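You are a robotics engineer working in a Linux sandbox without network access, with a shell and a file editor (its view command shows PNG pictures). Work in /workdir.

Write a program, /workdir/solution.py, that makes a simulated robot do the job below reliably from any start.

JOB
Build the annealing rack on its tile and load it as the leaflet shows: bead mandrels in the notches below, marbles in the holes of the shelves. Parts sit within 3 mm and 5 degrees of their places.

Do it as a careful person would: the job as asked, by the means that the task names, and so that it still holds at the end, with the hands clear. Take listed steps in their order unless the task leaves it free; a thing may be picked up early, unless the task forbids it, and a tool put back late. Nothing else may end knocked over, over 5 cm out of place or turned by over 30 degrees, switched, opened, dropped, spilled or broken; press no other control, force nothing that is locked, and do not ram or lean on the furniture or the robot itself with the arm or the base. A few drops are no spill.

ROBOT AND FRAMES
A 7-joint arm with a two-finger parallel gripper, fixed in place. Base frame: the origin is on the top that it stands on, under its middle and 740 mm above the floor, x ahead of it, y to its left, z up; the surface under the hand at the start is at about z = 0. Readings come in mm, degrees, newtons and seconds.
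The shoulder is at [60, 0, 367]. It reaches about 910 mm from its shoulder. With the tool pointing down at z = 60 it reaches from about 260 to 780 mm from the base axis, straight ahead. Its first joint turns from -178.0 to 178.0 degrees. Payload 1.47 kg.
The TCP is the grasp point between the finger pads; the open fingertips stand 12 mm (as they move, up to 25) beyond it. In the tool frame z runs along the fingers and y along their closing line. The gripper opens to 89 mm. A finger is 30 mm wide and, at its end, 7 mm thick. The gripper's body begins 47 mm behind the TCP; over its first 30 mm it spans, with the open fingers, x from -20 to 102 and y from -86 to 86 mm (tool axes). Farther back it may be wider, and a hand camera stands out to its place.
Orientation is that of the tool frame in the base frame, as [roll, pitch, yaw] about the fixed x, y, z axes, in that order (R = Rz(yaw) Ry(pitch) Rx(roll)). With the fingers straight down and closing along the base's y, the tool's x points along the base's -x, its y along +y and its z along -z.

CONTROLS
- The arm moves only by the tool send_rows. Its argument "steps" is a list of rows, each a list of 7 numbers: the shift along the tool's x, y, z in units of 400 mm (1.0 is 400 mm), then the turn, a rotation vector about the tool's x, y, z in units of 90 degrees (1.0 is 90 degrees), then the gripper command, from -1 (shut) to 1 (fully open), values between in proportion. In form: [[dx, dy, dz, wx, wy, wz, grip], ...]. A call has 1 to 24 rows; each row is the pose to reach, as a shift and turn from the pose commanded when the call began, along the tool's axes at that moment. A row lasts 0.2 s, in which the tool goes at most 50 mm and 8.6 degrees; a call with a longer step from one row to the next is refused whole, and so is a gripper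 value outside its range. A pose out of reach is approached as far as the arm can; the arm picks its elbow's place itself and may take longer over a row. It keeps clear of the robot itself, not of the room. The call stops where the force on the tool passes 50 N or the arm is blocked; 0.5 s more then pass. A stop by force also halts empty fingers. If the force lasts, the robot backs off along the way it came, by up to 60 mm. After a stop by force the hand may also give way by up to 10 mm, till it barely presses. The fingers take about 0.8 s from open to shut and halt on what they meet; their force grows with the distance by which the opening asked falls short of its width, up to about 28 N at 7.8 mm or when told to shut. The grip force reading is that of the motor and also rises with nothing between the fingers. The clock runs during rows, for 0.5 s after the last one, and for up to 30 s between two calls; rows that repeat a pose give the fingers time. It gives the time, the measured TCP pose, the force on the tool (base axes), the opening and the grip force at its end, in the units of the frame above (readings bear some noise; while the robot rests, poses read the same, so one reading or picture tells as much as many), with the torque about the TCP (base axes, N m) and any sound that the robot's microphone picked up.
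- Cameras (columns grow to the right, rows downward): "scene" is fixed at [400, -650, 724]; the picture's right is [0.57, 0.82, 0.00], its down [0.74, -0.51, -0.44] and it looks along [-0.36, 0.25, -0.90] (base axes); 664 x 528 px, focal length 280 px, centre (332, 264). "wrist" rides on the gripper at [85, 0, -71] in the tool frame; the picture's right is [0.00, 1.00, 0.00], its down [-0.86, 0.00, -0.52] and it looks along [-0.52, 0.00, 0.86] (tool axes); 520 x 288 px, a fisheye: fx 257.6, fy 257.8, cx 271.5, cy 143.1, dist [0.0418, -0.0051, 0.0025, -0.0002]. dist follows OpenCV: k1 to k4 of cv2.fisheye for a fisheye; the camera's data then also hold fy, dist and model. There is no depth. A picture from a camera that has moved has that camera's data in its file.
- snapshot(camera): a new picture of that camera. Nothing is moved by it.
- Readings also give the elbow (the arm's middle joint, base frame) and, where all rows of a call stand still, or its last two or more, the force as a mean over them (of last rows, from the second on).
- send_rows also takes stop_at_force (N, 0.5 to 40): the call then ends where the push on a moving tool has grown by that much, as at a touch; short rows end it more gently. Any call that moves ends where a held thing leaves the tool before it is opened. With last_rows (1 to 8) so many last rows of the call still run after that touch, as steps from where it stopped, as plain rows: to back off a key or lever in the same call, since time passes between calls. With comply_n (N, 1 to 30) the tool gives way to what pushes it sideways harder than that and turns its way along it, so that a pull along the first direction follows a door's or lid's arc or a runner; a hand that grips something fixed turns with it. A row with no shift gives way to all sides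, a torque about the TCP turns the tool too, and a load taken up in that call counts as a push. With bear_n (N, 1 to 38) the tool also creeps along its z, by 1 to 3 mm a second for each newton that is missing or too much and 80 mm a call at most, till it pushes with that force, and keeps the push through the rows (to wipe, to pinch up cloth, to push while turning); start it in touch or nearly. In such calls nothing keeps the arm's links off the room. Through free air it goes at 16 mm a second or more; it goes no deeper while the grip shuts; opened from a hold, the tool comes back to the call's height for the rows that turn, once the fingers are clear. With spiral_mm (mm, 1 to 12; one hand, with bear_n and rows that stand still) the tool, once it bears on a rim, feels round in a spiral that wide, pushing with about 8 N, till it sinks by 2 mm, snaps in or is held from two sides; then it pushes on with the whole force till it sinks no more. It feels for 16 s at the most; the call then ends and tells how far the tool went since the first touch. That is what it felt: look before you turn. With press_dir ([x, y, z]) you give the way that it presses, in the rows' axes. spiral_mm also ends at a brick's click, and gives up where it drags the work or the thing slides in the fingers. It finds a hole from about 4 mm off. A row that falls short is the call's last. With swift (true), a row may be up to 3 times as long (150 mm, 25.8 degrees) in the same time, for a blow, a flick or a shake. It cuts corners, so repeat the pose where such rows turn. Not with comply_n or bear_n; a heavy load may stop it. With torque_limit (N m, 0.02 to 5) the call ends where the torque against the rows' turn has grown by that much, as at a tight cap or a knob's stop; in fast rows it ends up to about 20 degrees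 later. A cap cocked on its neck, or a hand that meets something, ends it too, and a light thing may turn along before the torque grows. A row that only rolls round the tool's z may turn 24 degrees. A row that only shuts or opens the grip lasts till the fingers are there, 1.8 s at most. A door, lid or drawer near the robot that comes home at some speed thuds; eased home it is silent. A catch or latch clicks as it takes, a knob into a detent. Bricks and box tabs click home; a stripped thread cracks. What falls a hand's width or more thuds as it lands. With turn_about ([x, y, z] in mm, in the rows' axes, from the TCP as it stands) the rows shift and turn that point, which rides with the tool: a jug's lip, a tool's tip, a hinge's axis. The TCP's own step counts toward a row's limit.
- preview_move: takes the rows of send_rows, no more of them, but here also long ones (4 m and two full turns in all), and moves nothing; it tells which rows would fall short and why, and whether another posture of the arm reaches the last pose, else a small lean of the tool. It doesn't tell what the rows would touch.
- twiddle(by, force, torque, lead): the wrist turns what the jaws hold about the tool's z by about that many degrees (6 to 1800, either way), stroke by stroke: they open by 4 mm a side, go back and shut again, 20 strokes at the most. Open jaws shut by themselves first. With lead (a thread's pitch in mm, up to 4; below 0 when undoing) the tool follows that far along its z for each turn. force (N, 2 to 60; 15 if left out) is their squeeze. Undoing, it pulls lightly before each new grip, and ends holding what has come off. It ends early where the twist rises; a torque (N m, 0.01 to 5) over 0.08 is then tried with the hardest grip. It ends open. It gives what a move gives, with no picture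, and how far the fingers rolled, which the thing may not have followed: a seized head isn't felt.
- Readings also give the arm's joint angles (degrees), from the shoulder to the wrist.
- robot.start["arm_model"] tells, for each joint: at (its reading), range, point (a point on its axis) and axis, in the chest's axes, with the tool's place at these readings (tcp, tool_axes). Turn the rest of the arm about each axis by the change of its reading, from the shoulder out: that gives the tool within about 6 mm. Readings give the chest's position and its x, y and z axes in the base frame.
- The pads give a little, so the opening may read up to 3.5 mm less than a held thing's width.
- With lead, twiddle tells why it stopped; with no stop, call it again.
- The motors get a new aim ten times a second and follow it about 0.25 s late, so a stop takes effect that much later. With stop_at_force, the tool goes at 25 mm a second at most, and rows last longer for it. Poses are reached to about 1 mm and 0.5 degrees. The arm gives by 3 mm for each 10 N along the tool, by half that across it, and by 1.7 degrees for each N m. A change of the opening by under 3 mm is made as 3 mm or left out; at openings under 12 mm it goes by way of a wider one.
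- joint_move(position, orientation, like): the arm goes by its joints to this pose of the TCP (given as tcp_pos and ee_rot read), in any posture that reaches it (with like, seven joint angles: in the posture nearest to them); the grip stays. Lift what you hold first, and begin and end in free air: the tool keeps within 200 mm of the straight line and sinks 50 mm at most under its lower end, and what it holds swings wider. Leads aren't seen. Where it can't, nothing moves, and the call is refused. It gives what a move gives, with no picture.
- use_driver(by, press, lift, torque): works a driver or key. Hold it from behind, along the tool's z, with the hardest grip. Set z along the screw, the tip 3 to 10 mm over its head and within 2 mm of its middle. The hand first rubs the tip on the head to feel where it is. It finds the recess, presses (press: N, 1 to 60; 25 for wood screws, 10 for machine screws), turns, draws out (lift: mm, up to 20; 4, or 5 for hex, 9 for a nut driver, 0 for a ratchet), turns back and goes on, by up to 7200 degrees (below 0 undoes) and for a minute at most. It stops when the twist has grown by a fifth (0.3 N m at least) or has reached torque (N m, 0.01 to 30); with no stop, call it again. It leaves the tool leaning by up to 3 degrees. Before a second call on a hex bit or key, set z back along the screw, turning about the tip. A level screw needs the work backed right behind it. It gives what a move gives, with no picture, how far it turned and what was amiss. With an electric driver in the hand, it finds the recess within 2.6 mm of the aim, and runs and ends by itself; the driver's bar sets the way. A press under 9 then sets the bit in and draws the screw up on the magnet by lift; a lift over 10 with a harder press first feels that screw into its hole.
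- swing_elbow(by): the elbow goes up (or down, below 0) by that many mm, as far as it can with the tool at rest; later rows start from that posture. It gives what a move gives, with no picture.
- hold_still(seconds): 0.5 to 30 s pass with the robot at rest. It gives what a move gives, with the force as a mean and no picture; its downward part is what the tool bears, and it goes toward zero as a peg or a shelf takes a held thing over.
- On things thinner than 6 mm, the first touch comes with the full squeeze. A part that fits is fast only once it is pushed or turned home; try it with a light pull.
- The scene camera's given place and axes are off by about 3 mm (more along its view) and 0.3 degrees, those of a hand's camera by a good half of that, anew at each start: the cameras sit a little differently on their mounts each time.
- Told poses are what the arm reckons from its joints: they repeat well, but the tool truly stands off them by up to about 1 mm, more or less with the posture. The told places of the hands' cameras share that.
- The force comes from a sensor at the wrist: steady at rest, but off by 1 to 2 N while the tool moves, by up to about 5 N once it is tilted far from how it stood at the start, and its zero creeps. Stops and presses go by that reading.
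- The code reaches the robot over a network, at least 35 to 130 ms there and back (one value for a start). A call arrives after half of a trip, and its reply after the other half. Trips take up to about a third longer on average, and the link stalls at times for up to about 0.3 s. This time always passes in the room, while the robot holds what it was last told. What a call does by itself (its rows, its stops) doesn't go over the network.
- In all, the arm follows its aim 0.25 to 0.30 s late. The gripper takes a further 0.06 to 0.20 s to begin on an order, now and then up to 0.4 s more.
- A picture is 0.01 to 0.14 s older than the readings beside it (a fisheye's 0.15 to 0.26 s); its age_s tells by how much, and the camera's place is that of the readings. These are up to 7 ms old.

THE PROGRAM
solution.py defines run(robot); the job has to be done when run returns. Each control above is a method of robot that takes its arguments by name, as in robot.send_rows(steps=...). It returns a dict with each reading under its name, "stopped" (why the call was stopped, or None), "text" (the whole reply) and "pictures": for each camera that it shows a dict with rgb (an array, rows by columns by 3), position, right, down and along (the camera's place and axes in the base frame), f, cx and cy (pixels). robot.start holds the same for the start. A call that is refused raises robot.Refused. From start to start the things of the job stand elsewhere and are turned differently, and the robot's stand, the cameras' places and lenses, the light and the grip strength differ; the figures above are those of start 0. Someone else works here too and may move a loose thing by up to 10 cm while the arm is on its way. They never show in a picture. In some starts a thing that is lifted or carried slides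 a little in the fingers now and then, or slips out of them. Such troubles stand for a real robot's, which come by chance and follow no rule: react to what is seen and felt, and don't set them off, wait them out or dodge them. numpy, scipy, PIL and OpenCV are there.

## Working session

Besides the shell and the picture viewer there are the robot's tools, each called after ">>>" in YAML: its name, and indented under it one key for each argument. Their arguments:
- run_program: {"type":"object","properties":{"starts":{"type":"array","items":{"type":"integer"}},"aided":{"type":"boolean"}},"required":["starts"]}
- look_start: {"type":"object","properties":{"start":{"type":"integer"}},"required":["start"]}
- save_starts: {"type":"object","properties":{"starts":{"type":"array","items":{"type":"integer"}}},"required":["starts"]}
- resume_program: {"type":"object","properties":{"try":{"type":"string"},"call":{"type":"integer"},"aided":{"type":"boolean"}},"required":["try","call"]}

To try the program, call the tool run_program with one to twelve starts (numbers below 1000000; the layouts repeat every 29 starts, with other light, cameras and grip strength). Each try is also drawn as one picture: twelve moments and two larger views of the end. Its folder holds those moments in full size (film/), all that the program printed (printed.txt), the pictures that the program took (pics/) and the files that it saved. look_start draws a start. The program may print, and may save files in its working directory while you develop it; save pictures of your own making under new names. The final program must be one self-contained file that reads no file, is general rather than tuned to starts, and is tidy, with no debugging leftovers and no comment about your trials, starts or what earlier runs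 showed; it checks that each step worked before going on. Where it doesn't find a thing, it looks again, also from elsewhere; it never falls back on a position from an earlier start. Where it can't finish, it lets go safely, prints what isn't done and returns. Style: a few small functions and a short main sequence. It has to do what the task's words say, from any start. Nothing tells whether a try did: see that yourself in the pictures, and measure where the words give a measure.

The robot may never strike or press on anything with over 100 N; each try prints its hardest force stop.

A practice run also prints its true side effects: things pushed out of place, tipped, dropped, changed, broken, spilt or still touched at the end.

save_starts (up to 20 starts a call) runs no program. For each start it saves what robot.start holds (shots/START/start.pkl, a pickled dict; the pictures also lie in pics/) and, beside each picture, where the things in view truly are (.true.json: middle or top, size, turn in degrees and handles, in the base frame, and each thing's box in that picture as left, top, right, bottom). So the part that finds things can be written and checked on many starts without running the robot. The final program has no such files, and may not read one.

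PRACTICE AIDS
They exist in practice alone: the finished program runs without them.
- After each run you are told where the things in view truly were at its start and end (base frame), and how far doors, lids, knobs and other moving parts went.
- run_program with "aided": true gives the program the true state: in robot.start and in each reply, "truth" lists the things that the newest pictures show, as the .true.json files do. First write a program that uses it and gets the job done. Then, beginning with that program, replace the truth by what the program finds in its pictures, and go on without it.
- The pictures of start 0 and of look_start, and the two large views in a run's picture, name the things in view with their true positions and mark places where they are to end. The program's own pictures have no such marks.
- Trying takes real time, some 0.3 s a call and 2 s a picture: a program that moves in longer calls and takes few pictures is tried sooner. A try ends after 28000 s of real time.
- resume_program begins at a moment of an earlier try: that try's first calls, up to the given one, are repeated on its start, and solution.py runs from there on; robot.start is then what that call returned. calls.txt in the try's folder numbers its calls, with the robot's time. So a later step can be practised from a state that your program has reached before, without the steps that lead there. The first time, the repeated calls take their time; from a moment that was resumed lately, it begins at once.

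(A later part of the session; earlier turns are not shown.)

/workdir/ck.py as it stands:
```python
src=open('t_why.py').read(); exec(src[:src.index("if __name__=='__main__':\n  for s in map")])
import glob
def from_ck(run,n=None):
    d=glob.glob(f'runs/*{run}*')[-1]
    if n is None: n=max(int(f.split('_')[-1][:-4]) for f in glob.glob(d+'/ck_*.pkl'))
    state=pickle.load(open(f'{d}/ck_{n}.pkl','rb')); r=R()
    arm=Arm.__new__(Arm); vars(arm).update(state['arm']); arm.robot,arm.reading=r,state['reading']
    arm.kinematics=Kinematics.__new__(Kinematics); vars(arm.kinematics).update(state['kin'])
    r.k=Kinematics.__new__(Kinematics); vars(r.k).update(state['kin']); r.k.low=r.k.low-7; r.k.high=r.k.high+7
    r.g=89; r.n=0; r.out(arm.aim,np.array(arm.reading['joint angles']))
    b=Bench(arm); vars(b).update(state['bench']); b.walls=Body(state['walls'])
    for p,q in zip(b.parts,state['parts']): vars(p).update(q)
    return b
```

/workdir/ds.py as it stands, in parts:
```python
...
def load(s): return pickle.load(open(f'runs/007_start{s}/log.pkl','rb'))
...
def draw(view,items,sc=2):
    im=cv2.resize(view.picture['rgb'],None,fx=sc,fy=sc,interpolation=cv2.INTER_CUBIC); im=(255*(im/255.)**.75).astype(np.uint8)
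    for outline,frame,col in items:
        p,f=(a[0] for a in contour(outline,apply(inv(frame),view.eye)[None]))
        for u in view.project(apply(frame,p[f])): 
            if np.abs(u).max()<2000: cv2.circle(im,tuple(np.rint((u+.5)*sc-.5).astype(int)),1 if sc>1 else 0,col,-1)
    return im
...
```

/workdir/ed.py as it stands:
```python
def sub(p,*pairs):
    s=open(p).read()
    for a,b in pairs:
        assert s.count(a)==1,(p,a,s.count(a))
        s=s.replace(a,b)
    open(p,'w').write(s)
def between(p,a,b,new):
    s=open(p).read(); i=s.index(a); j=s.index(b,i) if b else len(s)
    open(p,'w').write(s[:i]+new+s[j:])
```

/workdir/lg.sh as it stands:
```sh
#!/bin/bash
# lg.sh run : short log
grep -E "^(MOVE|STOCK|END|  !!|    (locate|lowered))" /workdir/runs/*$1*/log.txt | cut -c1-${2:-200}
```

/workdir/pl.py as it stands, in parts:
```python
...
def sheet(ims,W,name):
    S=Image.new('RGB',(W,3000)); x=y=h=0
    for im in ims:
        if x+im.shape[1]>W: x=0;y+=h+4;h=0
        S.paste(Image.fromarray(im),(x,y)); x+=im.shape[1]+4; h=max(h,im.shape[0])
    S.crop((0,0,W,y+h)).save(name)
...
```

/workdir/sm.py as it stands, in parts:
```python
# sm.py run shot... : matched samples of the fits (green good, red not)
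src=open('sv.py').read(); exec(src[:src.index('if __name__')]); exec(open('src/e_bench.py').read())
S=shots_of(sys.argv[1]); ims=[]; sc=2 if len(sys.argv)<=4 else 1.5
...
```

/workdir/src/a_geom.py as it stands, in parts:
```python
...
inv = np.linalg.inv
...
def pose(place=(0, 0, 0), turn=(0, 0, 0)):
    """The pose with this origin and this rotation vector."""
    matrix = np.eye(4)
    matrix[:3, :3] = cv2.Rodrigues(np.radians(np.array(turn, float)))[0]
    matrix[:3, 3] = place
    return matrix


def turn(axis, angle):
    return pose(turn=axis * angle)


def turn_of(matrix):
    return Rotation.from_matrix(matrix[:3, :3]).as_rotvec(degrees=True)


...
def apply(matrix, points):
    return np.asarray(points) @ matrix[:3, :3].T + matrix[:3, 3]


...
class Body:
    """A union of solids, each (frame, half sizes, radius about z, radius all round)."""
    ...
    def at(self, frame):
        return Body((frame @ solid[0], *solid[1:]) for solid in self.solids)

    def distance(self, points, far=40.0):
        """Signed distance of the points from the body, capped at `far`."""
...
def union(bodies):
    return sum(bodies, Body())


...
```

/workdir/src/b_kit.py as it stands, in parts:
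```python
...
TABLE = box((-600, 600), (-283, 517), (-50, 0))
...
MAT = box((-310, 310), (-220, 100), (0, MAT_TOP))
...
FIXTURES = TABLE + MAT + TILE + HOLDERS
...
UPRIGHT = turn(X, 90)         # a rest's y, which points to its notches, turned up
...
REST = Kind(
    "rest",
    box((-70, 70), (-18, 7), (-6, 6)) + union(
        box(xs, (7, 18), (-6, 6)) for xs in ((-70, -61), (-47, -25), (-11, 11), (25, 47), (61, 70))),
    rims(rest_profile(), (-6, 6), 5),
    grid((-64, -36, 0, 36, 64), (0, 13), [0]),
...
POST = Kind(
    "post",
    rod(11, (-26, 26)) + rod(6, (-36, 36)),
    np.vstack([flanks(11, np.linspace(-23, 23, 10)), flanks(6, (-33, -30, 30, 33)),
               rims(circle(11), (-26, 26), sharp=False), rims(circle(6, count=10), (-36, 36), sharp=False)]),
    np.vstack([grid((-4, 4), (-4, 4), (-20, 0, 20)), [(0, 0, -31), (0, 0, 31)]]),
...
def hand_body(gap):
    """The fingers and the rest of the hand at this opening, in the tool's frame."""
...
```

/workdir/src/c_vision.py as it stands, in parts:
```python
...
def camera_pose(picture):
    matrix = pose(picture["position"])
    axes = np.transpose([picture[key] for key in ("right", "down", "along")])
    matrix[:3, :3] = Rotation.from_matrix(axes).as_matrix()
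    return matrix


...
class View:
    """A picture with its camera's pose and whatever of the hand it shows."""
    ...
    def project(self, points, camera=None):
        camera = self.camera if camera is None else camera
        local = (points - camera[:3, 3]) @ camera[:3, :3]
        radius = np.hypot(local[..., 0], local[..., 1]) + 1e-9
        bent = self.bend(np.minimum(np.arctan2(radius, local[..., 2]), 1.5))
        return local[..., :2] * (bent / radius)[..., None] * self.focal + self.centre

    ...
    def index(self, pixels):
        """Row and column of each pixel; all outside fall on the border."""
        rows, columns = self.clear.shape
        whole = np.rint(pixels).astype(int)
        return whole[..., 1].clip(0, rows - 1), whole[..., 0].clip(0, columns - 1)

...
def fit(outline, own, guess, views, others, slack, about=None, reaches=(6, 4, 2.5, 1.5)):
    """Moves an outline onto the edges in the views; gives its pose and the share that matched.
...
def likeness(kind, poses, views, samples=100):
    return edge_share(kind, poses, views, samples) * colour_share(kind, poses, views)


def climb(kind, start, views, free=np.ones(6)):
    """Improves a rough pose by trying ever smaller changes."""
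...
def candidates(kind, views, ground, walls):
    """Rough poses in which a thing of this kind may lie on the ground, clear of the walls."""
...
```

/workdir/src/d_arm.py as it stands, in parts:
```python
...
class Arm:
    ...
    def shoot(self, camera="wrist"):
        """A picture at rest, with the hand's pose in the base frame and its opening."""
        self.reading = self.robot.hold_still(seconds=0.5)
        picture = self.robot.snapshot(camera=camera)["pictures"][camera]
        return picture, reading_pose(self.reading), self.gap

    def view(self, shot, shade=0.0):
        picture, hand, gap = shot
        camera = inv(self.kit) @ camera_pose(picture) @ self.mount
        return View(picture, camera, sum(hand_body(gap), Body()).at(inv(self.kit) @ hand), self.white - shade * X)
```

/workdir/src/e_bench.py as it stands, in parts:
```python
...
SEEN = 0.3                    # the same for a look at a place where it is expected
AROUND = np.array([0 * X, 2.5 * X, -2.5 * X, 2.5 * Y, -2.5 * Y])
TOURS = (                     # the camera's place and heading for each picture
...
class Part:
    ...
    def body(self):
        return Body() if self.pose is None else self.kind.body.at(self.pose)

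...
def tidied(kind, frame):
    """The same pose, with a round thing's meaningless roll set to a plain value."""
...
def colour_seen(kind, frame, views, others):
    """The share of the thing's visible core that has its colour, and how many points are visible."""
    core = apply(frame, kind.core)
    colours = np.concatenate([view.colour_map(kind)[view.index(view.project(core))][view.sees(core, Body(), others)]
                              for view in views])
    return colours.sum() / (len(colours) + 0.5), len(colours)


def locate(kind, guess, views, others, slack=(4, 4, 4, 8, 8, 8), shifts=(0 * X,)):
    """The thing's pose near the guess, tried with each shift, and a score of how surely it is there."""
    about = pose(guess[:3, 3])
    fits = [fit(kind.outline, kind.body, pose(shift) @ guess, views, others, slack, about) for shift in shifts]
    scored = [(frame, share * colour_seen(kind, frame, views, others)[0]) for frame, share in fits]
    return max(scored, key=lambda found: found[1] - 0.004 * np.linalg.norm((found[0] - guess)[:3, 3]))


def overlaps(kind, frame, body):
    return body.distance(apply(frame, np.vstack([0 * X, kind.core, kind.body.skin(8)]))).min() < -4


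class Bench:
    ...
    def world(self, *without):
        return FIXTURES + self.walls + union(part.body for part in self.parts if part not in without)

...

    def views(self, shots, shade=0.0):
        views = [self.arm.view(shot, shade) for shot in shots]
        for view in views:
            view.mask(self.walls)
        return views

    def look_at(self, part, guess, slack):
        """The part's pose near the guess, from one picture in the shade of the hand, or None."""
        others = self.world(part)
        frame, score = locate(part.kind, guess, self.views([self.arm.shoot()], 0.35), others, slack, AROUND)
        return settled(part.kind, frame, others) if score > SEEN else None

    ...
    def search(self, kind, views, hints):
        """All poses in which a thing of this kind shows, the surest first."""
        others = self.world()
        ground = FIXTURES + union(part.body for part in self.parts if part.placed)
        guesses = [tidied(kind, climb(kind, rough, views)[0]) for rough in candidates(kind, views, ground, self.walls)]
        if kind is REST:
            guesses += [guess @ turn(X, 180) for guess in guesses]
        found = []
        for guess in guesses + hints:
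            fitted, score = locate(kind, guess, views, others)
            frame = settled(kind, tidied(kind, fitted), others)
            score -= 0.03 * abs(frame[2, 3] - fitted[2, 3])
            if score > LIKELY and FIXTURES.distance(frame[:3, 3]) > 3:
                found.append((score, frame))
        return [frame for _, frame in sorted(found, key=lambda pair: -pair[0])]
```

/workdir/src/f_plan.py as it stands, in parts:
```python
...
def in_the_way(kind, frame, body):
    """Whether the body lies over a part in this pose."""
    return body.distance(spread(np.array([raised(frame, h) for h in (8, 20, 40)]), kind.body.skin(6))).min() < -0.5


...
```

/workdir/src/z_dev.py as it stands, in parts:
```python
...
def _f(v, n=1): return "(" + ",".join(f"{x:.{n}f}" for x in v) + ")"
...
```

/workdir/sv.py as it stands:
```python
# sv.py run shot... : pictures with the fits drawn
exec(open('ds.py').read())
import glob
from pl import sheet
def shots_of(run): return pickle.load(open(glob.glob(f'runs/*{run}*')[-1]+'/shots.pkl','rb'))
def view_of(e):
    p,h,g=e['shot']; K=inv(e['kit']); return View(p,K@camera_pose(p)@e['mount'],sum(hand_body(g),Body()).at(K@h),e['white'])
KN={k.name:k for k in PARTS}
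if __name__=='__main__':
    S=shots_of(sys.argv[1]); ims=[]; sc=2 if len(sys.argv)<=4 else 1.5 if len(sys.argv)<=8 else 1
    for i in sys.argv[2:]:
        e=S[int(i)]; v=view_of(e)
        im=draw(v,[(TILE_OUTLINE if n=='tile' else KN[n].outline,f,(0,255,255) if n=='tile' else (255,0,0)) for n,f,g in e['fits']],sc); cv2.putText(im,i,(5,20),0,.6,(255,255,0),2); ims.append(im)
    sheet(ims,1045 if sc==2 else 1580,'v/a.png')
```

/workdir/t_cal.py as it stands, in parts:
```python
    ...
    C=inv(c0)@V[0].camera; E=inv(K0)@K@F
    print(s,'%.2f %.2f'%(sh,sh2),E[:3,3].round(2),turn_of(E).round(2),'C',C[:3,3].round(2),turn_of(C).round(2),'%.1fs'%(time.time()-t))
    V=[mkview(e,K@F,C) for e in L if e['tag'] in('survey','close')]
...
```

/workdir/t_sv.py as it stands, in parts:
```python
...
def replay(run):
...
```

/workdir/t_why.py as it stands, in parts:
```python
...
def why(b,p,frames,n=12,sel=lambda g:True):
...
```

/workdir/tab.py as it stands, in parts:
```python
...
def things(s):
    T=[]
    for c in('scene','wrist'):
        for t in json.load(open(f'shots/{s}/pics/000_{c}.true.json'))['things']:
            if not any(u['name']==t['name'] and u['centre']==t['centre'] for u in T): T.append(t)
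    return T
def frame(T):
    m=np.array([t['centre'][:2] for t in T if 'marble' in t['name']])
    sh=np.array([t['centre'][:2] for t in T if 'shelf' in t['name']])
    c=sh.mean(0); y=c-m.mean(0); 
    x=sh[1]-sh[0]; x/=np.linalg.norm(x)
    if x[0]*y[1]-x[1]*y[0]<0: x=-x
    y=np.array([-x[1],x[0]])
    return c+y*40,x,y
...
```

View /workdir/v/a.png

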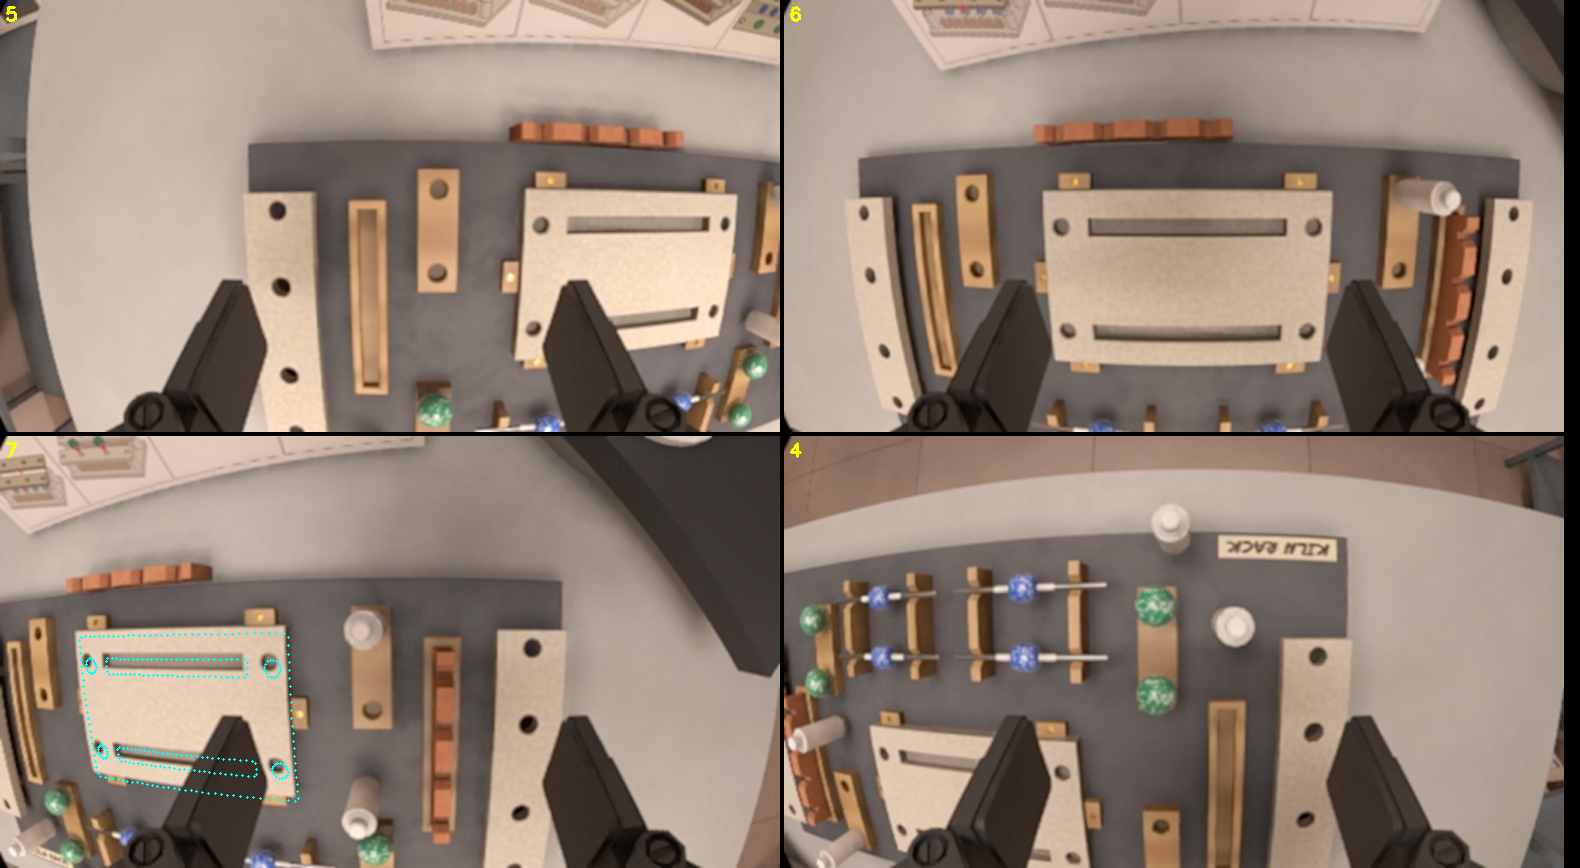

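```bash
cd /workdir; export OMP_NUM_THREADS=1 OPENBLAS_NUM_THREADS=1; cat > t_w.py <<'E'
exec(open('ck.py').read())
for run in sys.argv[1:]:
    b=from_ck(run); print(run,'base',_f(inv(b.arm.kit)[:3,3]))
    for p in b.parts:
        if p.kind is REST and not p.placed:
            print(p.pose.round(2)); print('covered',in_the_way(p.kind,p.pose,union(o.body for o in b.parts if o is not p)))
            why(b,p,p.pose@np.array(p.kind.symmetries),8)
E
python t_w.py 019_start36 019_start38; cat t_sv.py
```

```text
019_start36 base (390,287,0)
[[-9.700e-01  2.300e-01  2.000e-02 -4.264e+01]
 [ 1.000e-02  1.200e-01 -9.900e-01  1.094e+02]
 [-2.300e-01 -9.700e-01 -1.200e-01  2.207e+01]
 [ 0.000e+00  0.000e+00  0.000e+00  1.000e+00]]
covered False
019_start38 base (490,237,-0)
[[-1.0000e+00 -0.0000e+00 -1.0000e-02  2.9408e+02]
 [ 1.0000e-02 -0.0000e+00 -1.0000e+00 -1.6393e+02]
 [ 0.0000e+00 -1.0000e+00  0.0000e+00  3.2000e+01]
 [ 0.0000e+00  0.0000e+00  0.0000e+00  1.0000e+00]]
covered False
# t_sv.py run... : replay the first survey; true and false scores
exec(open('ck.py').read()); src=open('sv.py').read(); exec(src[src.index('import glob'):src.index('if __name__')])
import tab
def replay(run):
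    d=glob.glob(f'runs/*{run}')[-1]; s=int(d.split('start')[-1])%29
    r=R(); r.start=pickle.load(open(f'shots/{s}/start.pkl','rb')); arm=Arm(r); b=Bench(arm)
    if '007' in d:
        L=load(s); shots=[(e['cam'],e['tool'],e['gap']) for e in L if e['tag']=='survey']; arm.kit=L[0]['K']
    else:
        S=pickle.load(open(d+'/shots.pkl','rb')); k=S[2]['kit']; shots=[e['shot'] for e in S[2:12] if np.allclose(e['kit'],k)]; arm.kit=k
    assert b.calibrate(shots)
    lf,sh=leaflet_in([arm.view(x) for x in shots]); b.walls=LEAFLET.body.at(lf)+ROBOT_STAND.at(inv(arm.kit))
    T=[(t['name'],apply(inv(arm.kit),t['centre']),t) for t in tab.things(s)]
    return b,b.views(shots),T,sh
if __name__=='__main__':
  for run in sys.argv[1:]:
    b,V,T,sh=replay(run); t=time.time(); b.take_stock(V); line=f'{run} lf{sh:.2f} w{_f(100*b.arm.white)} {time.time()-t:.0f}s'
    for kind in PARTS:
        tr=[c for n,c,t in T if kind.name==[k for k in ('rest','mandrel','post','shelf','marble','') if k in n][0]]
        line+=' | '+kind.name[:4]
        for p in b.parts:
            if p.kind is kind:
                if p.pose is None: line+=' LOST'; continue
                o=b.world(p); f,e=fit(kind.outline,kind.body,p.pose,V,o,(1,1,1,1,1,1)); c=colour_seen(kind,f,V,o)[0]; err=min(np.linalg.norm(p.pose[:3,3]-c_) for c_ in tr)
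                if kind in(POST,SHELF) or e*c<.6 or err>1.8: line+=' %d/%d'%(100*e,100*c)+('!%.0f'%err if err>1.8 else '')
        if kind in (POST,SHELF):
            L0=LIKELY; LIKELY=0.05; keep=[p.pose for p in b.parts]
            for p in b.parts:
                if p.kind is kind: p.pose=None
            fs=[f for f in b.search(kind,V,kind.homes+kind.goals) if not overlaps(kind,f,union(q.kind.body.at(k) for q,k in zip(b.parts,keep) if k is not None))][:1]
            for f in fs: o=b.world(); line+=' false %d/%d'%(100*fit(kind.outline,kind.body,f,V,o,(1,)*6)[1],100*colour_seen(kind,f,V,o)[0])+_f(f[:3,3])
            for p,k in zip(b.parts,keep): p.pose=k
            LIKELY=L0
    print(line,flush=True)
```

```bash
cd /workdir; export OMP_NUM_THREADS=1 OPENBLAS_NUM_THREADS=1; cat > t_z.py <<'E'
exec(open('t_sv.py').read().split("if __name__=='__main__':\n  for run")[0])
ims=[]
for run in ('019_start36','019_start38'):
    b,V,T,sh=replay(run); c=from_ck(run,23)
    for p in c.parts[:2]:
        if p.pose[2,1]>0.5 and abs(abs(p.pose[0,3])-216)<2: continue
        print(run,p.pose[:3,3].round(),p.pose[:3,1].round(2),[ (t['tilt'],cc.round()) for n,cc,t in T if 'rest' in n])
        for v in V:
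            u=v.project(p.pose[:3,3])
            if v.clear[v.index(u)]:
                im=draw(v,[(REST.outline,p.pose,(0,255,255))],4); im=cv2.copyMakeBorder(im,300,300,300,300,0); x,y=(u*4+300).astype(int); ims.append(im[y-190:y+190,x-260:x+260])
sheet(ims,1580,'v/a.png')
E
python t_z.py
```

```text
019_start36 [-43. 109.  22.] [ 0.23  0.12 -0.97] [(0, array([-39., 108.,  18.])), (0, array([216., -20.,  35.]))]
019_start38 [-196.   40.   32.] [-0.  0.  1.] [(0, array([-196.,   41.,   32.])), (0, array([ 294., -164.,   32.]))]
019_start38 [ 294. -164.   32.] [-0. -0. -1.] [(0, array([-196.,   41.,   32.])), (0, array([ 294., -164.,   32.]))]
```

View /workdir/v/a.png

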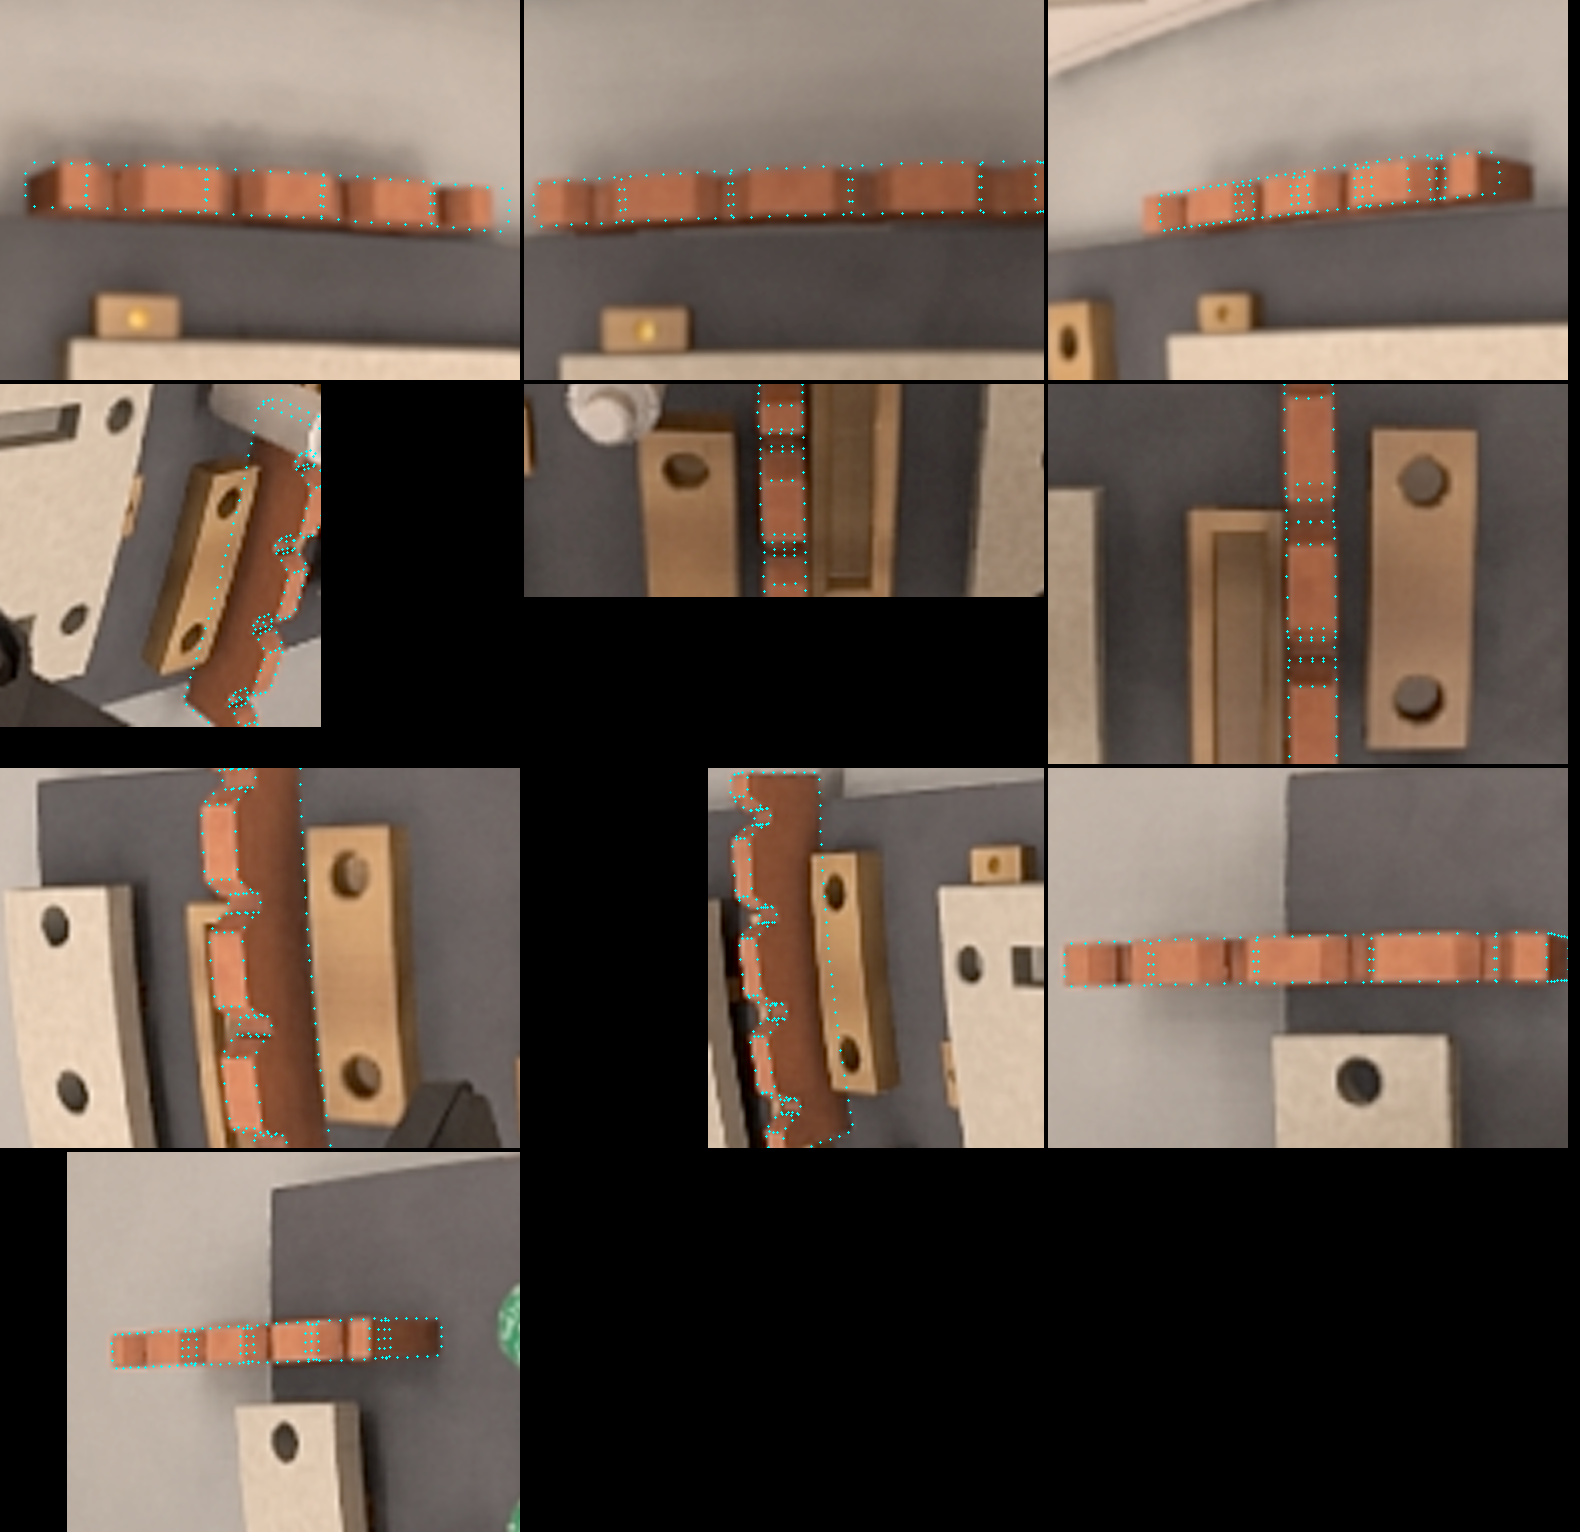

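```bash
cd /workdir; export OMP_NUM_THREADS=1 OPENBLAS_NUM_THREADS=1; cat > t_z.py <<'E'
exec(open('t_sv.py').read().split("if __name__=='__main__':\n  for run")[0])
for run in sys.argv[1:]:
    b,V,T,sh=replay(run); c=from_ck(run,23); print(run,[(t['tilt'],cc.round()) for n,cc,t in T if 'rest' in n])
    for p,q in zip(b.parts,c.parts): p.pose=q.pose if q.kind is not REST else None
    o=b.world(); out=[]
    G=[tidied(REST,climb(REST,r,V)[0]) for r in candidates(REST,V,FIXTURES,b.walls)]
    for g in G+[g@turn(X,180) for g in G]:
        f,s=locate(REST,g,V,o); out.append((s,f,g,colour_seen(REST,f,V,o)[0]))
    for s,f,g,cs in sorted(out,key=lambda r:-r[0])[:12]: print('  %.2f col %.2f'%(s,cs),_f(f[:3,3]),'y',_f(f[:3,1],2),'from',_f(g[:3,3]),_f(g[:3,1],2))
    for n,cc,t in T:
        if 'rest' in n and t['tilt']==0:
            g=pose(cc,Z*(t['yaw']-turn_of(b.arm.kit)[2]))@UPRIGHT; f,s=locate(REST,g,V,o); print('  true %.2f'%s,_f(f[:3,3]),likeness(REST,g[None],V),likeness(REST,(g@turn(X,180))[None],V))
E
python t_z.py 019_start36 019_start38; python - <<'E'
import tab
for s in range(29):
    print(s,[t['tilt'] for t in tab.things(s) if 'rest' in t['name']],end='; ')
E
```

```text
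019_start36 [(0, array([-39., 108.,  18.])), (0, array([216., -20.,  35.]))]
  0.76 col 0.98 (-39,109,18) y (0.00,0.09,-1.00) from (-38,108,19) (0.04,0.01,-1.00)
  0.76 col 0.98 (-39,109,18) y (0.00,0.08,-1.00) from (-38,108,20) (0.02,0.02,-1.00)
  0.76 col 0.98 (-39,109,18) y (0.00,0.08,-1.00) from (-38,108,18) (0.06,0.01,-1.00)
  0.75 col 0.98 (-43,109,22) y (0.23,0.12,-0.97) from (-44,108,21) (0.21,0.03,-0.98)
  0.73 col 0.98 (-39,109,20) y (-0.02,0.09,-1.00) from (-40,109,25) (-0.16,0.16,-0.98)
  0.72 col 0.98 (-39,108,19) y (-0.01,-0.02,1.00) from (-38,108,18) (-0.06,-0.01,1.00)
  0.72 col 0.98 (-39,108,19) y (-0.01,-0.02,1.00) from (-38,108,19) (-0.04,-0.01,1.00)
  0.72 col 0.98 (-39,108,19) y (-0.01,-0.01,1.00) from (-38,108,20) (-0.02,-0.02,1.00)
  0.71 col 0.98 (-64,110,15) y (0.28,0.11,-0.95) from (-65,107,15) (0.29,0.02,-0.96)
  0.68 col 0.99 (217,-20,36) y (-0.04,0.00,1.00) from (216,-20,38) (0.00,-0.01,1.00)
  0.68 col 0.96 (-53,111,4) y (0.08,0.10,-0.99) from (-54,110,-1) (0.07,0.02,-1.00)
  0.66 col 0.98 (215,-20,35) y (-0.05,-0.01,-1.00) from (216,-20,38) (-0.00,0.01,-1.00)
  true 0.72 (-39,108,19) [0.64101923] [0.54659941]
  true 0.68 (217,-20,36) [0.60139446] [0.38652405]
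019_start38 [(0, array([-196.,   41.,   32.])), (0, array([ 294., -164.,   32.]))]
  0.87 col 0.98 (294,-164,33) y (0.00,0.01,-1.00) from (292,-163,35) (0.01,0.03,-1.00)
  0.87 col 0.98 (294,-164,32) y (0.00,0.00,-1.00) from (296,-163,29) (0.04,-0.00,-1.00)
  0.86 col 0.98 (294,-164,32) y (-0.00,-0.00,1.00) from (292,-163,35) (-0.01,-0.03,1.00)
  0.86 col 0.98 (294,-164,32) y (-0.00,-0.00,1.00) from (296,-163,29) (-0.04,0.00,1.00)
  0.85 col 0.98 (295,-164,32) y (-0.00,-0.00,1.00) from (301,-163,25) (-0.03,0.03,1.00)
  0.83 col 0.98 (297,-164,29) y (0.01,-0.02,-1.00) from (301,-163,25) (0.03,-0.03,-1.00)
  0.77 col 0.99 (-196,40,32) y (0.01,-0.00,1.00) from (-194,41,34) (-0.05,-0.04,1.00)
  0.77 col 0.99 (-196,40,32) y (0.01,-0.00,1.00) from (-195,40,32) (0.00,-0.04,1.00)
  0.65 col 0.97 (243,-164,84) y (1.00,-0.00,-0.01) from (244,-163,83) (1.00,-0.00,-0.01)
  0.62 col 0.97 (276,-164,82) y (1.00,-0.01,0.07) from (277,-163,83) (0.99,0.00,0.13)
  0.60 col 0.92 (232,-164,86) y (0.99,0.00,0.16) from (231,-163,89) (0.99,0.00,0.16)
  0.58 col 0.85 (-196,40,32) y (0.00,0.00,-1.00) from (-194,41,34) (0.05,0.04,-1.00)
  true 0.77 (-196,40,32) [0.56618789] [0.4020161]
  true 0.86 (294,-164,32) [0.67197454] [0.58454363]
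0 [0, 0]; 1 [0, 0]; 2 [0, 0]; 3 [0, 55]; 4 [0, 0]; 5 [0, 90]; 6 [0, 0]; 7 [0, 0]; 8 [0, 0]; 9 [0, 0]; 10 [0, 0]; 11 [0, 0]; 12 [0, 0]; 13 [0, 0]; 14 [0, 0]; 15 [0, 0]; 16 [0, 0]; 17 [0, 0]; 18 [0, 0]; 19 [0, 0]; 20 [0, 0]; 21 [0, 0]; 22 [0, 0]; 23 [0, 0]; 24 [0, 0]; 25 [0, 0]; 26 [0, 0]; 27 [0, 0]; 28 [0, 0]; 
```

```bash
cd /workdir; ./lg.sh 019_start44 200 | grep -E "post|STOCK|lowered" | sed -E 's/ (ma|sh)[^ ]*//g' | sed -n 8,50p | cut -c1-170; echo; ./lg.sh 019_start33 200 | grep -B3 -A4 '!!' | sed -E 's/ (ma|sh)[(*][^ ]*//g'| cut -c1-170
```

```text
MOVE post (-70,-217,50) -> (-91,40,56) w 22 cost 0.3 (-70.5,-217.0,76.3)hd-135 ln-0 (-91.0,40.0,82.3)hd180 ln0 cpu 42
    locate post (-70.5,-216.9,50.1) d (-0.0,0.1,0.1) (0.6,-0.9,0.4) score 0.69 26
    locate-held post (-91.0,39.5,84.3) d (-0.0,0.1,0.1) (0.0,0.1,0.0) score 0.47 27
    lowered 0.4 F (2.7,1.4,6.3)
    locate post (-91.2,39.9,56.0) d (-0.2,-0.1,0.0) (-0.2,-1.1,-0.1) score 0.60 28
MOVE post (-45,89,50) -> (91,40,56) w 22 cost 0.3 (-44.8,88.9,76.3)hd-135 ln0 (91.0,40.0,82.3)hd180 ln0 cpu 44
    locate post (-45.1,89.2,50.0) d (-0.3,0.3,0.0) (0.6,-0.8,0.7) score 0.71 29
    locate-held post (91.1,39.9,84.2) d (-0.0,0.2,-0.1) (0.1,0.1,0.0) score 0.51 30
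    lowered -0.0 F (0.5,0.4,4.0)
    locate post (90.6,40.6,56.1) d (-0.4,0.6,0.1) (-0.0,-1.1,0.1) score 0.79 31
MOVE post (210,96,50) -> (-91,-40,56) w 22 cost 2.3 (207.4,93.4,75.8)hd-135 ln-15 (-94.7,-40.0,81.8)hd180 ln-15 cpu 46
    locate post (208.8,96.1,50.2) d (-1.2,0.1,0.2) (0.9,-0.9,0.2) score 0.78 32
    locate-held post (-90.5,-39.5,84.0) d (0.6,0.1,-0.1) (0.2,-2.4,0.0) score 0.60 33
    lowered 0.3 F (1.1,0.8,3.8)
    locate post (-91.3,-39.7,55.6) d (-0.3,0.3,-0.4) (0.0,-1.3,-0.0) score 0.69 34
MOVE post (-99,141,11) -> (440,-170,10) w 22 cost 7.9 (-100.4,150.5,32.8)hd-84 ln-0 (440.0,-160.0,32.2)hd-90 ln0 cpu 53
    locate post (-99.5,141.4,10.5) d (-0.1,0.9,-0.5) (3.0,0.5,0.1) score 0.67 35
  !! take the post is not well in the fingers
STOCK re* re* po* po* po(-101,142,11)t90 po*
MOVE post (-101,142,11) -> (440,-170,10) w 22 cost 7.9 (-100.1,135.1,35.3)hd99 ln15 (440.0,-163.5,34.8)hd-90 ln15 cpu 90
    locate post (-100.7,141.5,10.6) d (0.5,-0.1,-0.4) (0.5,0.3,-0.1) score 0.67 45
    locate-held post (440.0,-169.9,37.6) d (-0.1,0.3,-0.8) (-0.3,0.1,0.1) score 0.53 46
    lowered 0.1 F (0.2,1.8,3.8)
    locate post (437.6,-170.5,10.4) d (-2.4,-0.5,-0.1) (-0.5,-0.0,-3.4) score 0.22 47
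  !! put the post did not stay where it was put
STOCK re* re* po* po* po(430,-170,11)t90 po*
MOVE post (430,-170,11) -> (380,-50,36) w 22 cost 16.5 (429.8,-195.6,30.5)hd-90 ln-45 (399.2,-53.4,61.5)hd170 ln45 cpu 125
    locate post (430.2,-169.0,10.8) d (0.4,1.1,-0.2) (-0.9,0.1,-0.5) score 0.51 57
    locate-held post (380.1,-49.9,62.3) d (0.1,-0.0,-1.5) (0.0,-0.2,0.0) score 0.46 58
    lowered -2.5 F (2.3,1.3,6.8)
    locate post (377.8,-48.8,36.0) d (-2.2,1.2,-0.0) (-0.1,-1.8,0.1) score 0.58 59
MOVE post (378,-49,36) -> (91,-40,56) w 22 cost 1.6 (377.2,-52.5,61.8)hd-100 ln-15 (87.3,-40.0,81.8)hd180 ln-15 cpu 126
    locate post (376.2,-48.4,35.7) d (-1.6,0.4,-0.3) (1.7,-0.5,-0.1) score 0.62 60
    locate-held post (90.9,-39.9,84.4) d (0.3,0.1,0.2) (-0.0,-1.8,0.0) score 0.54 61
    lowered 0.6 F (1.6,1.0,4.1)
    locate post (90.4,-39.7,56.1) d (-0.6,0.3,0.1) (-0.2,-1.2,-0.0) score 0.68 62
STOCK re* re* po* po* po* po*
    lowered 1.0 F (0.8,-0.4,2.1)
    lowered 0.7 F (0.8,1.2,3.8)
    lowered 0.5 F (2.4,0.7,3.6)
    lowered -0.0 F (2.6,0.2,5.0)
    lowered 0.4 F (2.4,-0.0,4.3)
    lowered -0.2 F (2.5,1.1,3.4)

    locate post (90.3,39.8,56.1) d (-0.7,-0.2,0.1) (0.2,-0.9,0.1) score 0.72 shot 31
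MOVE post (-148,-21,50) -> (-91,-40,56) w 22 cost 0.3 (-147.8,-21.1,76.3)hd-165 ln0 (-91.0,-40.0,82.3)hd180 ln0 cpu 38
    locate post (-148.4,-20.9,50.3) d (-0.6,0.2,0.3) (0.0,-0.9,-0.4) score 0.26 shot 32
  !! take the post is not where it was
STOCK re* re* po(-194,-216,50)t0 po* po(-148,-21,50)t0 po*
MOVE post (-148,-21,50) -> (-91,-40,56) w 22 cost 1.2 (-147.8,-20.9,76.3)hd-150 ln0 (-91.0,-40.0,82.3)hd165 ln0 cpu 63
    locate post (-147.1,-20.6,50.3) d (0.7,0.3,0.3) (-1.1,1.2,-0.0) score 0.42 shot 41
    locate-held post (-90.7,-40.0,83.7) d (0.2,0.1,-0.7) (0.1,-0.9,0.0) score 0.52 shot 42
```

```bash
cd /workdir; export OMP_NUM_THREADS=1 OPENBLAS_NUM_THREADS=1; n=$(grep -n "MOVE post (-99" runs/019_start44/log.txt | cut -d: -f1); sed -n "$n,+11p" runs/019_start44/log.txt | cut -c1-190 | tail -6; cat > t_z.py <<'E'
exec(open('sv.py').read().split("if __name__")[0]); exec(open('src/e_bench.py').read())
rows=[]
for d in sorted(glob.glob('runs/01[89]*')):
    S=pickle.load(open(d+'/shots.pkl','rb'))
    for i,e in enumerate(S):
        if 'held' in e: continue
        for n,f,g in e['fits']:
            if n=='post':
                p,h,gp=e['shot']; K=inv(e['kit']); v=View(p,K@camera_pose(p)@e['mount'],sum(hand_body(gp),Body()).at(K@h),e['white']-.35*X)
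                core=apply(f,POST.core); t=v.tones[v.index(v.project(core))]
                rows.append((d[5:],i,fit(POST.outline,POST.body,f,[v],FIXTURES,(.3,)*6,reaches=(1.5,))[1],colour_seen(POST,f,[v],FIXTURES)[0],np.median(t,0)))
rows.sort(key=lambda r:r[2]*r[3]); print(len(rows))
for r in rows[:22]: print(r[0],r[1],'%.2f %.2f'%r[2:4],r[4].round(2))
E
python t_z.py
```

```text
    t420 move (-100.5,151.3,72.8)hd-84 ln0 err (0.1,-0.2,-0.0) (-0.0,-0.0,0.1) F (0.4,0.2,-0.7) gap 39.8  
    t423 move (-100.5,151.3,32.8)hd-84 ln0 err (0.1,-0.1,0.1) (-0.0,-0.0,0.1) F (0.4,0.1,-0.6) gap 39.8  
    jaws 0 21.4 28.1 F (0.1,0.1,-0.8)
    t426 move (-100.5,151.3,57.8)hd-84 ln0 err (0.4,-0.1,-1.4) (-0.0,-0.0,0.1) F (0.1,0.2,-0.9) gap 0.0 STOP4: the held thing left the tool; the commanded pose is now the measured one 
  !! take the post is not well in the fingers
    jaws 40 40.2 0.0 F (0.2,0.2,-0.7)
183
019_start44 47 0.25 0.97 [-0.11 -0.02  0.07]
019_start33 32 0.67 0.39 [-0.15  0.11 -0.07]
018_start14 32 0.30 0.96 [-0.28  0.02  0.02]
019_start46 29 0.68 0.46 [-0.15  0.1  -0.07]
018_start19 26 0.73 0.44 [-0.29  0.1  -0.07]
018_start28 43 0.48 0.72 [-0.18  0.06 -0.04]
019_start46 34 0.40 0.91 [-0.07  0.08 -0.04]
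018_start0 69 0.40 0.97 [ 0.56 -0.03  0.08]
018_start19 34 0.49 0.83 [-0.19  0.07 -0.03]
018_start14 44 0.67 0.62 [-0.19  0.09 -0.06]
019_start33 41 0.63 0.66 [-0.09  0.09 -0.07]
019_start50 38 0.53 0.79 [0.19 0.01 0.02]
018_start14 47 0.56 0.76 [-0.2   0.06 -0.04]
019_start51 37 0.51 0.85 [-0.    0.08 -0.04]
019_start33 28 0.47 0.93 [-0.16  0.06 -0.02]
018_start20 27 0.56 0.78 [ 0.09  0.05 -0.01]
019_start37 34 0.51 0.86 [-0.25  0.07 -0.03]
018_start28 37 0.53 0.85 [-0.1   0.04 -0.02]
018_start28 35 0.66 0.69 [-0.15  0.05 -0.02]
019_start46 28 0.49 0.96 [-0.09  0.07 -0.03]
019_start33 43 0.51 0.96 [-0.17  0.07 -0.03]
019_start39 28 0.55 0.88 [-0.06  0.05 -0.02]
```

```bash
cd /workdir; export OMP_NUM_THREADS=1 OPENBLAS_NUM_THREADS=1; cat > t_mv.py <<'E'
import tab,glob,pickle,sys,numpy as np
for d in sorted(glob.glob(f'runs/{sys.argv[1]}*')):
    s=int(d.split('start')[-1]); cks=sorted(glob.glob(d+'/ck_*.pkl'),key=lambda f:int(f.split('_')[-1][:-4]))
    if not cks: continue
    st=pickle.load(open(cks[0],'rb')); K=np.linalg.inv(st['arm']['kit']); P=[p['pose'][:3,3] for p in st['parts'] if p['pose'] is not None]
    out=[]
    for t in tab.things(s%29):
        c=K[:3,:3]@t['centre']+K[:3,3]; e=min(np.linalg.norm(c-p) for p in P)
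        if e>3 and 'tile' not in t['name']: out.append(f"{t['name'].split()[-1]}{c.round()} {e:.0f}")
    print(d[5:],len(P),*out)
E
python t_mv.py "01[789]"
```

```text
017_start11 16
017_start12 16
017_start13 16
017_start3 16
017_start5 16
017_start6 16
018_start0 16
018_start14 16
018_start16 16
018_start19 16
018_start20 16
018_start28 16
019_start30 16
019_start31 16
019_start33 16
019_start36 16 rest[-39. 108.  18.] 5
019_start37 16
019_start38 16 post[160. 135.  20.] 5
019_start39 16
019_start44 16
019_start46 16
019_start47 16
019_start50 16
019_start51 16
```

```bash
cd /workdir; python - <<'E'
exec(open('ed.py').read())
sub('src/e_bench.py',
("""def overlaps(kind, frame, body):""","""def oddness(kind, frame, others):
    \"\"\"How far the pose is from one in which a thing can lie: sunk into the ground, afloat or on its teeth.\"\"\"
    skin = apply(frame, kind.body.skin(6))
    upturned = kind is REST and frame[2, 1] < -0.7
    return max(0, -(TABLE + MAT).distance(skin).min(), others.distance(skin).min()) + 20 * upturned


def overlaps(kind, frame, body):"""),
("""            score -= 0.03 * abs(frame[2, 3] - fitted[2, 3])
""","""            score -= 0.03 * oddness(kind, fitted, others)
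"""),
("""    \"\"\"The share of the thing's visible core that has its colour, and how many points are visible.\"\"\"""","""    \"\"\"The share of the thing's visible core that has its colour.\"\"\""""),
("    return colours.sum() / (len(colours) + 0.5), len(colours)","    return colours.sum() / (len(colours) + 0.5)"),
("share * colour_seen(kind, frame, views, others)[0])","share * colour_seen(kind, frame, views, others))"),
("    def views(self, shots, shade=0.0):","    def views(self, shots, shade=0):"),
("self.views([self.arm.shoot()], 0.35)","self.views([self.arm.shoot()], SHADE)"),
("AROUND = np","SHADE = (-0.35, 0.03, -0.03)  # under the hand things look darker and warmer\nAROUND = np"))
sub('src/d_arm.py',("def view(self, shot, shade=0.0):","def view(self, shot, shade=0):"),("self.white - shade * X)","self.white + shade)"))
E
sed -i 's/colour_seen(\([^)]*\))\[0\]/colour_seen(\1)/g' t_sv.py; grep -n "def build" -A22 src/g_job.py >/dev/null; export OMP_NUM_THREADS=1 OPENBLAS_NUM_THREADS=1; (python t_sv.py 019_start36 019_start38 017_start3 017_start5 019_start47 019_start37 018_start0 018_start16 > a.txt 2>&1 &  python t_sv.py 019_start30 019_start31 019_start33 019_start44 019_start51 018_start19 018_start14 018_start20 > b.txt 2>&1; wait); cat a.txt b.txt
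```

```text
019_start36 lf0.95 w(2,17,-19) 23s | rest | mand | post 78/92 73/97 75/96 72/97!2 false 43/95(458,78,30) | shel 83/98 82/98 | marb 60/93
019_start38 lf0.91 w(7,16,-18) 22s | rest | mand | post 79/83 80/84 73/97!5 78/98 false 32/98(120,136,15) | shel 86/98 89/98 | marb
017_start3 lf0.95 w(10,10,-15) 25s | rest | mand | post 75/90 77/91 73/93 82/97 false 49/88(205,223,30) | shel 84/98 85/98 | marb 72/95!2
017_start5 lf0.90 w(-6,11,-22) 26s | rest | mand | post 72/88 69/98 62/98 60/98!2 false 33/97(-85,137,21) | shel 80/98 80/98 | marb
019_start47 lf0.92 w(4,11,-16) 17s | rest | mand | post 77/83 77/84 72/99 66/98 false 44/56(511,114,11) | shel 81/98 81/98 | marb 61/96
019_start37 lf0.95 w(11,9,-14) 17s | rest | mand | post 72/95 69/97 81/87 79/96 false 38/98(179,-251,31) | shel 86/98 88/98 | marb
018_start0 lf0.88 w(-23,15,-17) 24s | rest | mand | post 67/95 78/98 68/98 80/97!2 false 45/97(53,136,17) | shel 87/97 89/98 | marb
018_start16 lf0.95 w(8,8,-17) 18s | rest | mand | post 64/98 77/90 74/94 80/95 false 37/98(-73,-228,27) | shel 87/98 87/98 | marb
019_start30 lf0.95 w(10,12,-17) 17s | rest | mand | post 78/75 76/94 69/98 83/96 false 28/98(-90,-229,17) | shel 85/98 87/98 | marb
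019_start31 lf0.83 w(-15,13,-23) 24s | rest | mand 73/98!2 70/99!2 72/98!2 | post 75/87 76/97 68/98 80/94 false 62/66(-126,186,32) | shel 85/93 88/98 | marb 77/98!2
019_start33 lf0.93 w(9,-7,-10) 15s | rest | mand | post 66/96 76/84 76/86 73/92 false 37/98(-230,-224,33) | shel 80/98 81/98 | marb
019_start44 lf0.93 w(-1,14,-15) 18s | rest | mand | post 71/94 77/89 63/98 80/98 false 37/98(-134,-227,35) | shel 85/98 87/98 false 35/68(-50,41,36) | marb 61/91 64/92
019_start51 lf0.93 w(8,10,-19) 18s | rest | mand | post 68/90 73/92 60/98 76/96 false 44/80(138,182,33) | shel 81/98 81/98 | marb 59/96
018_start19 lf0.89 w(9,8,-17) 16s | rest | mand | post 74/76 78/84 76/98!2 77/96 false 33/96(-200,111,17) | shel 83/98 79/98 | marb 62/91 59/96
018_start14 lf0.95 w(12,13,-22) 18s | rest | mand | post 61/98 75/93 67/98 80/89 false 44/82(-110,195,29) | shel 86/98 85/98 | marb 60/91
018_start20 lf0.94 w(-11,11,-19) 18s | rest | mand | post 71/98 68/98 80/97 82/93 false 48/98(-107,135,25) | shel 89/97 86/98 | marb
```

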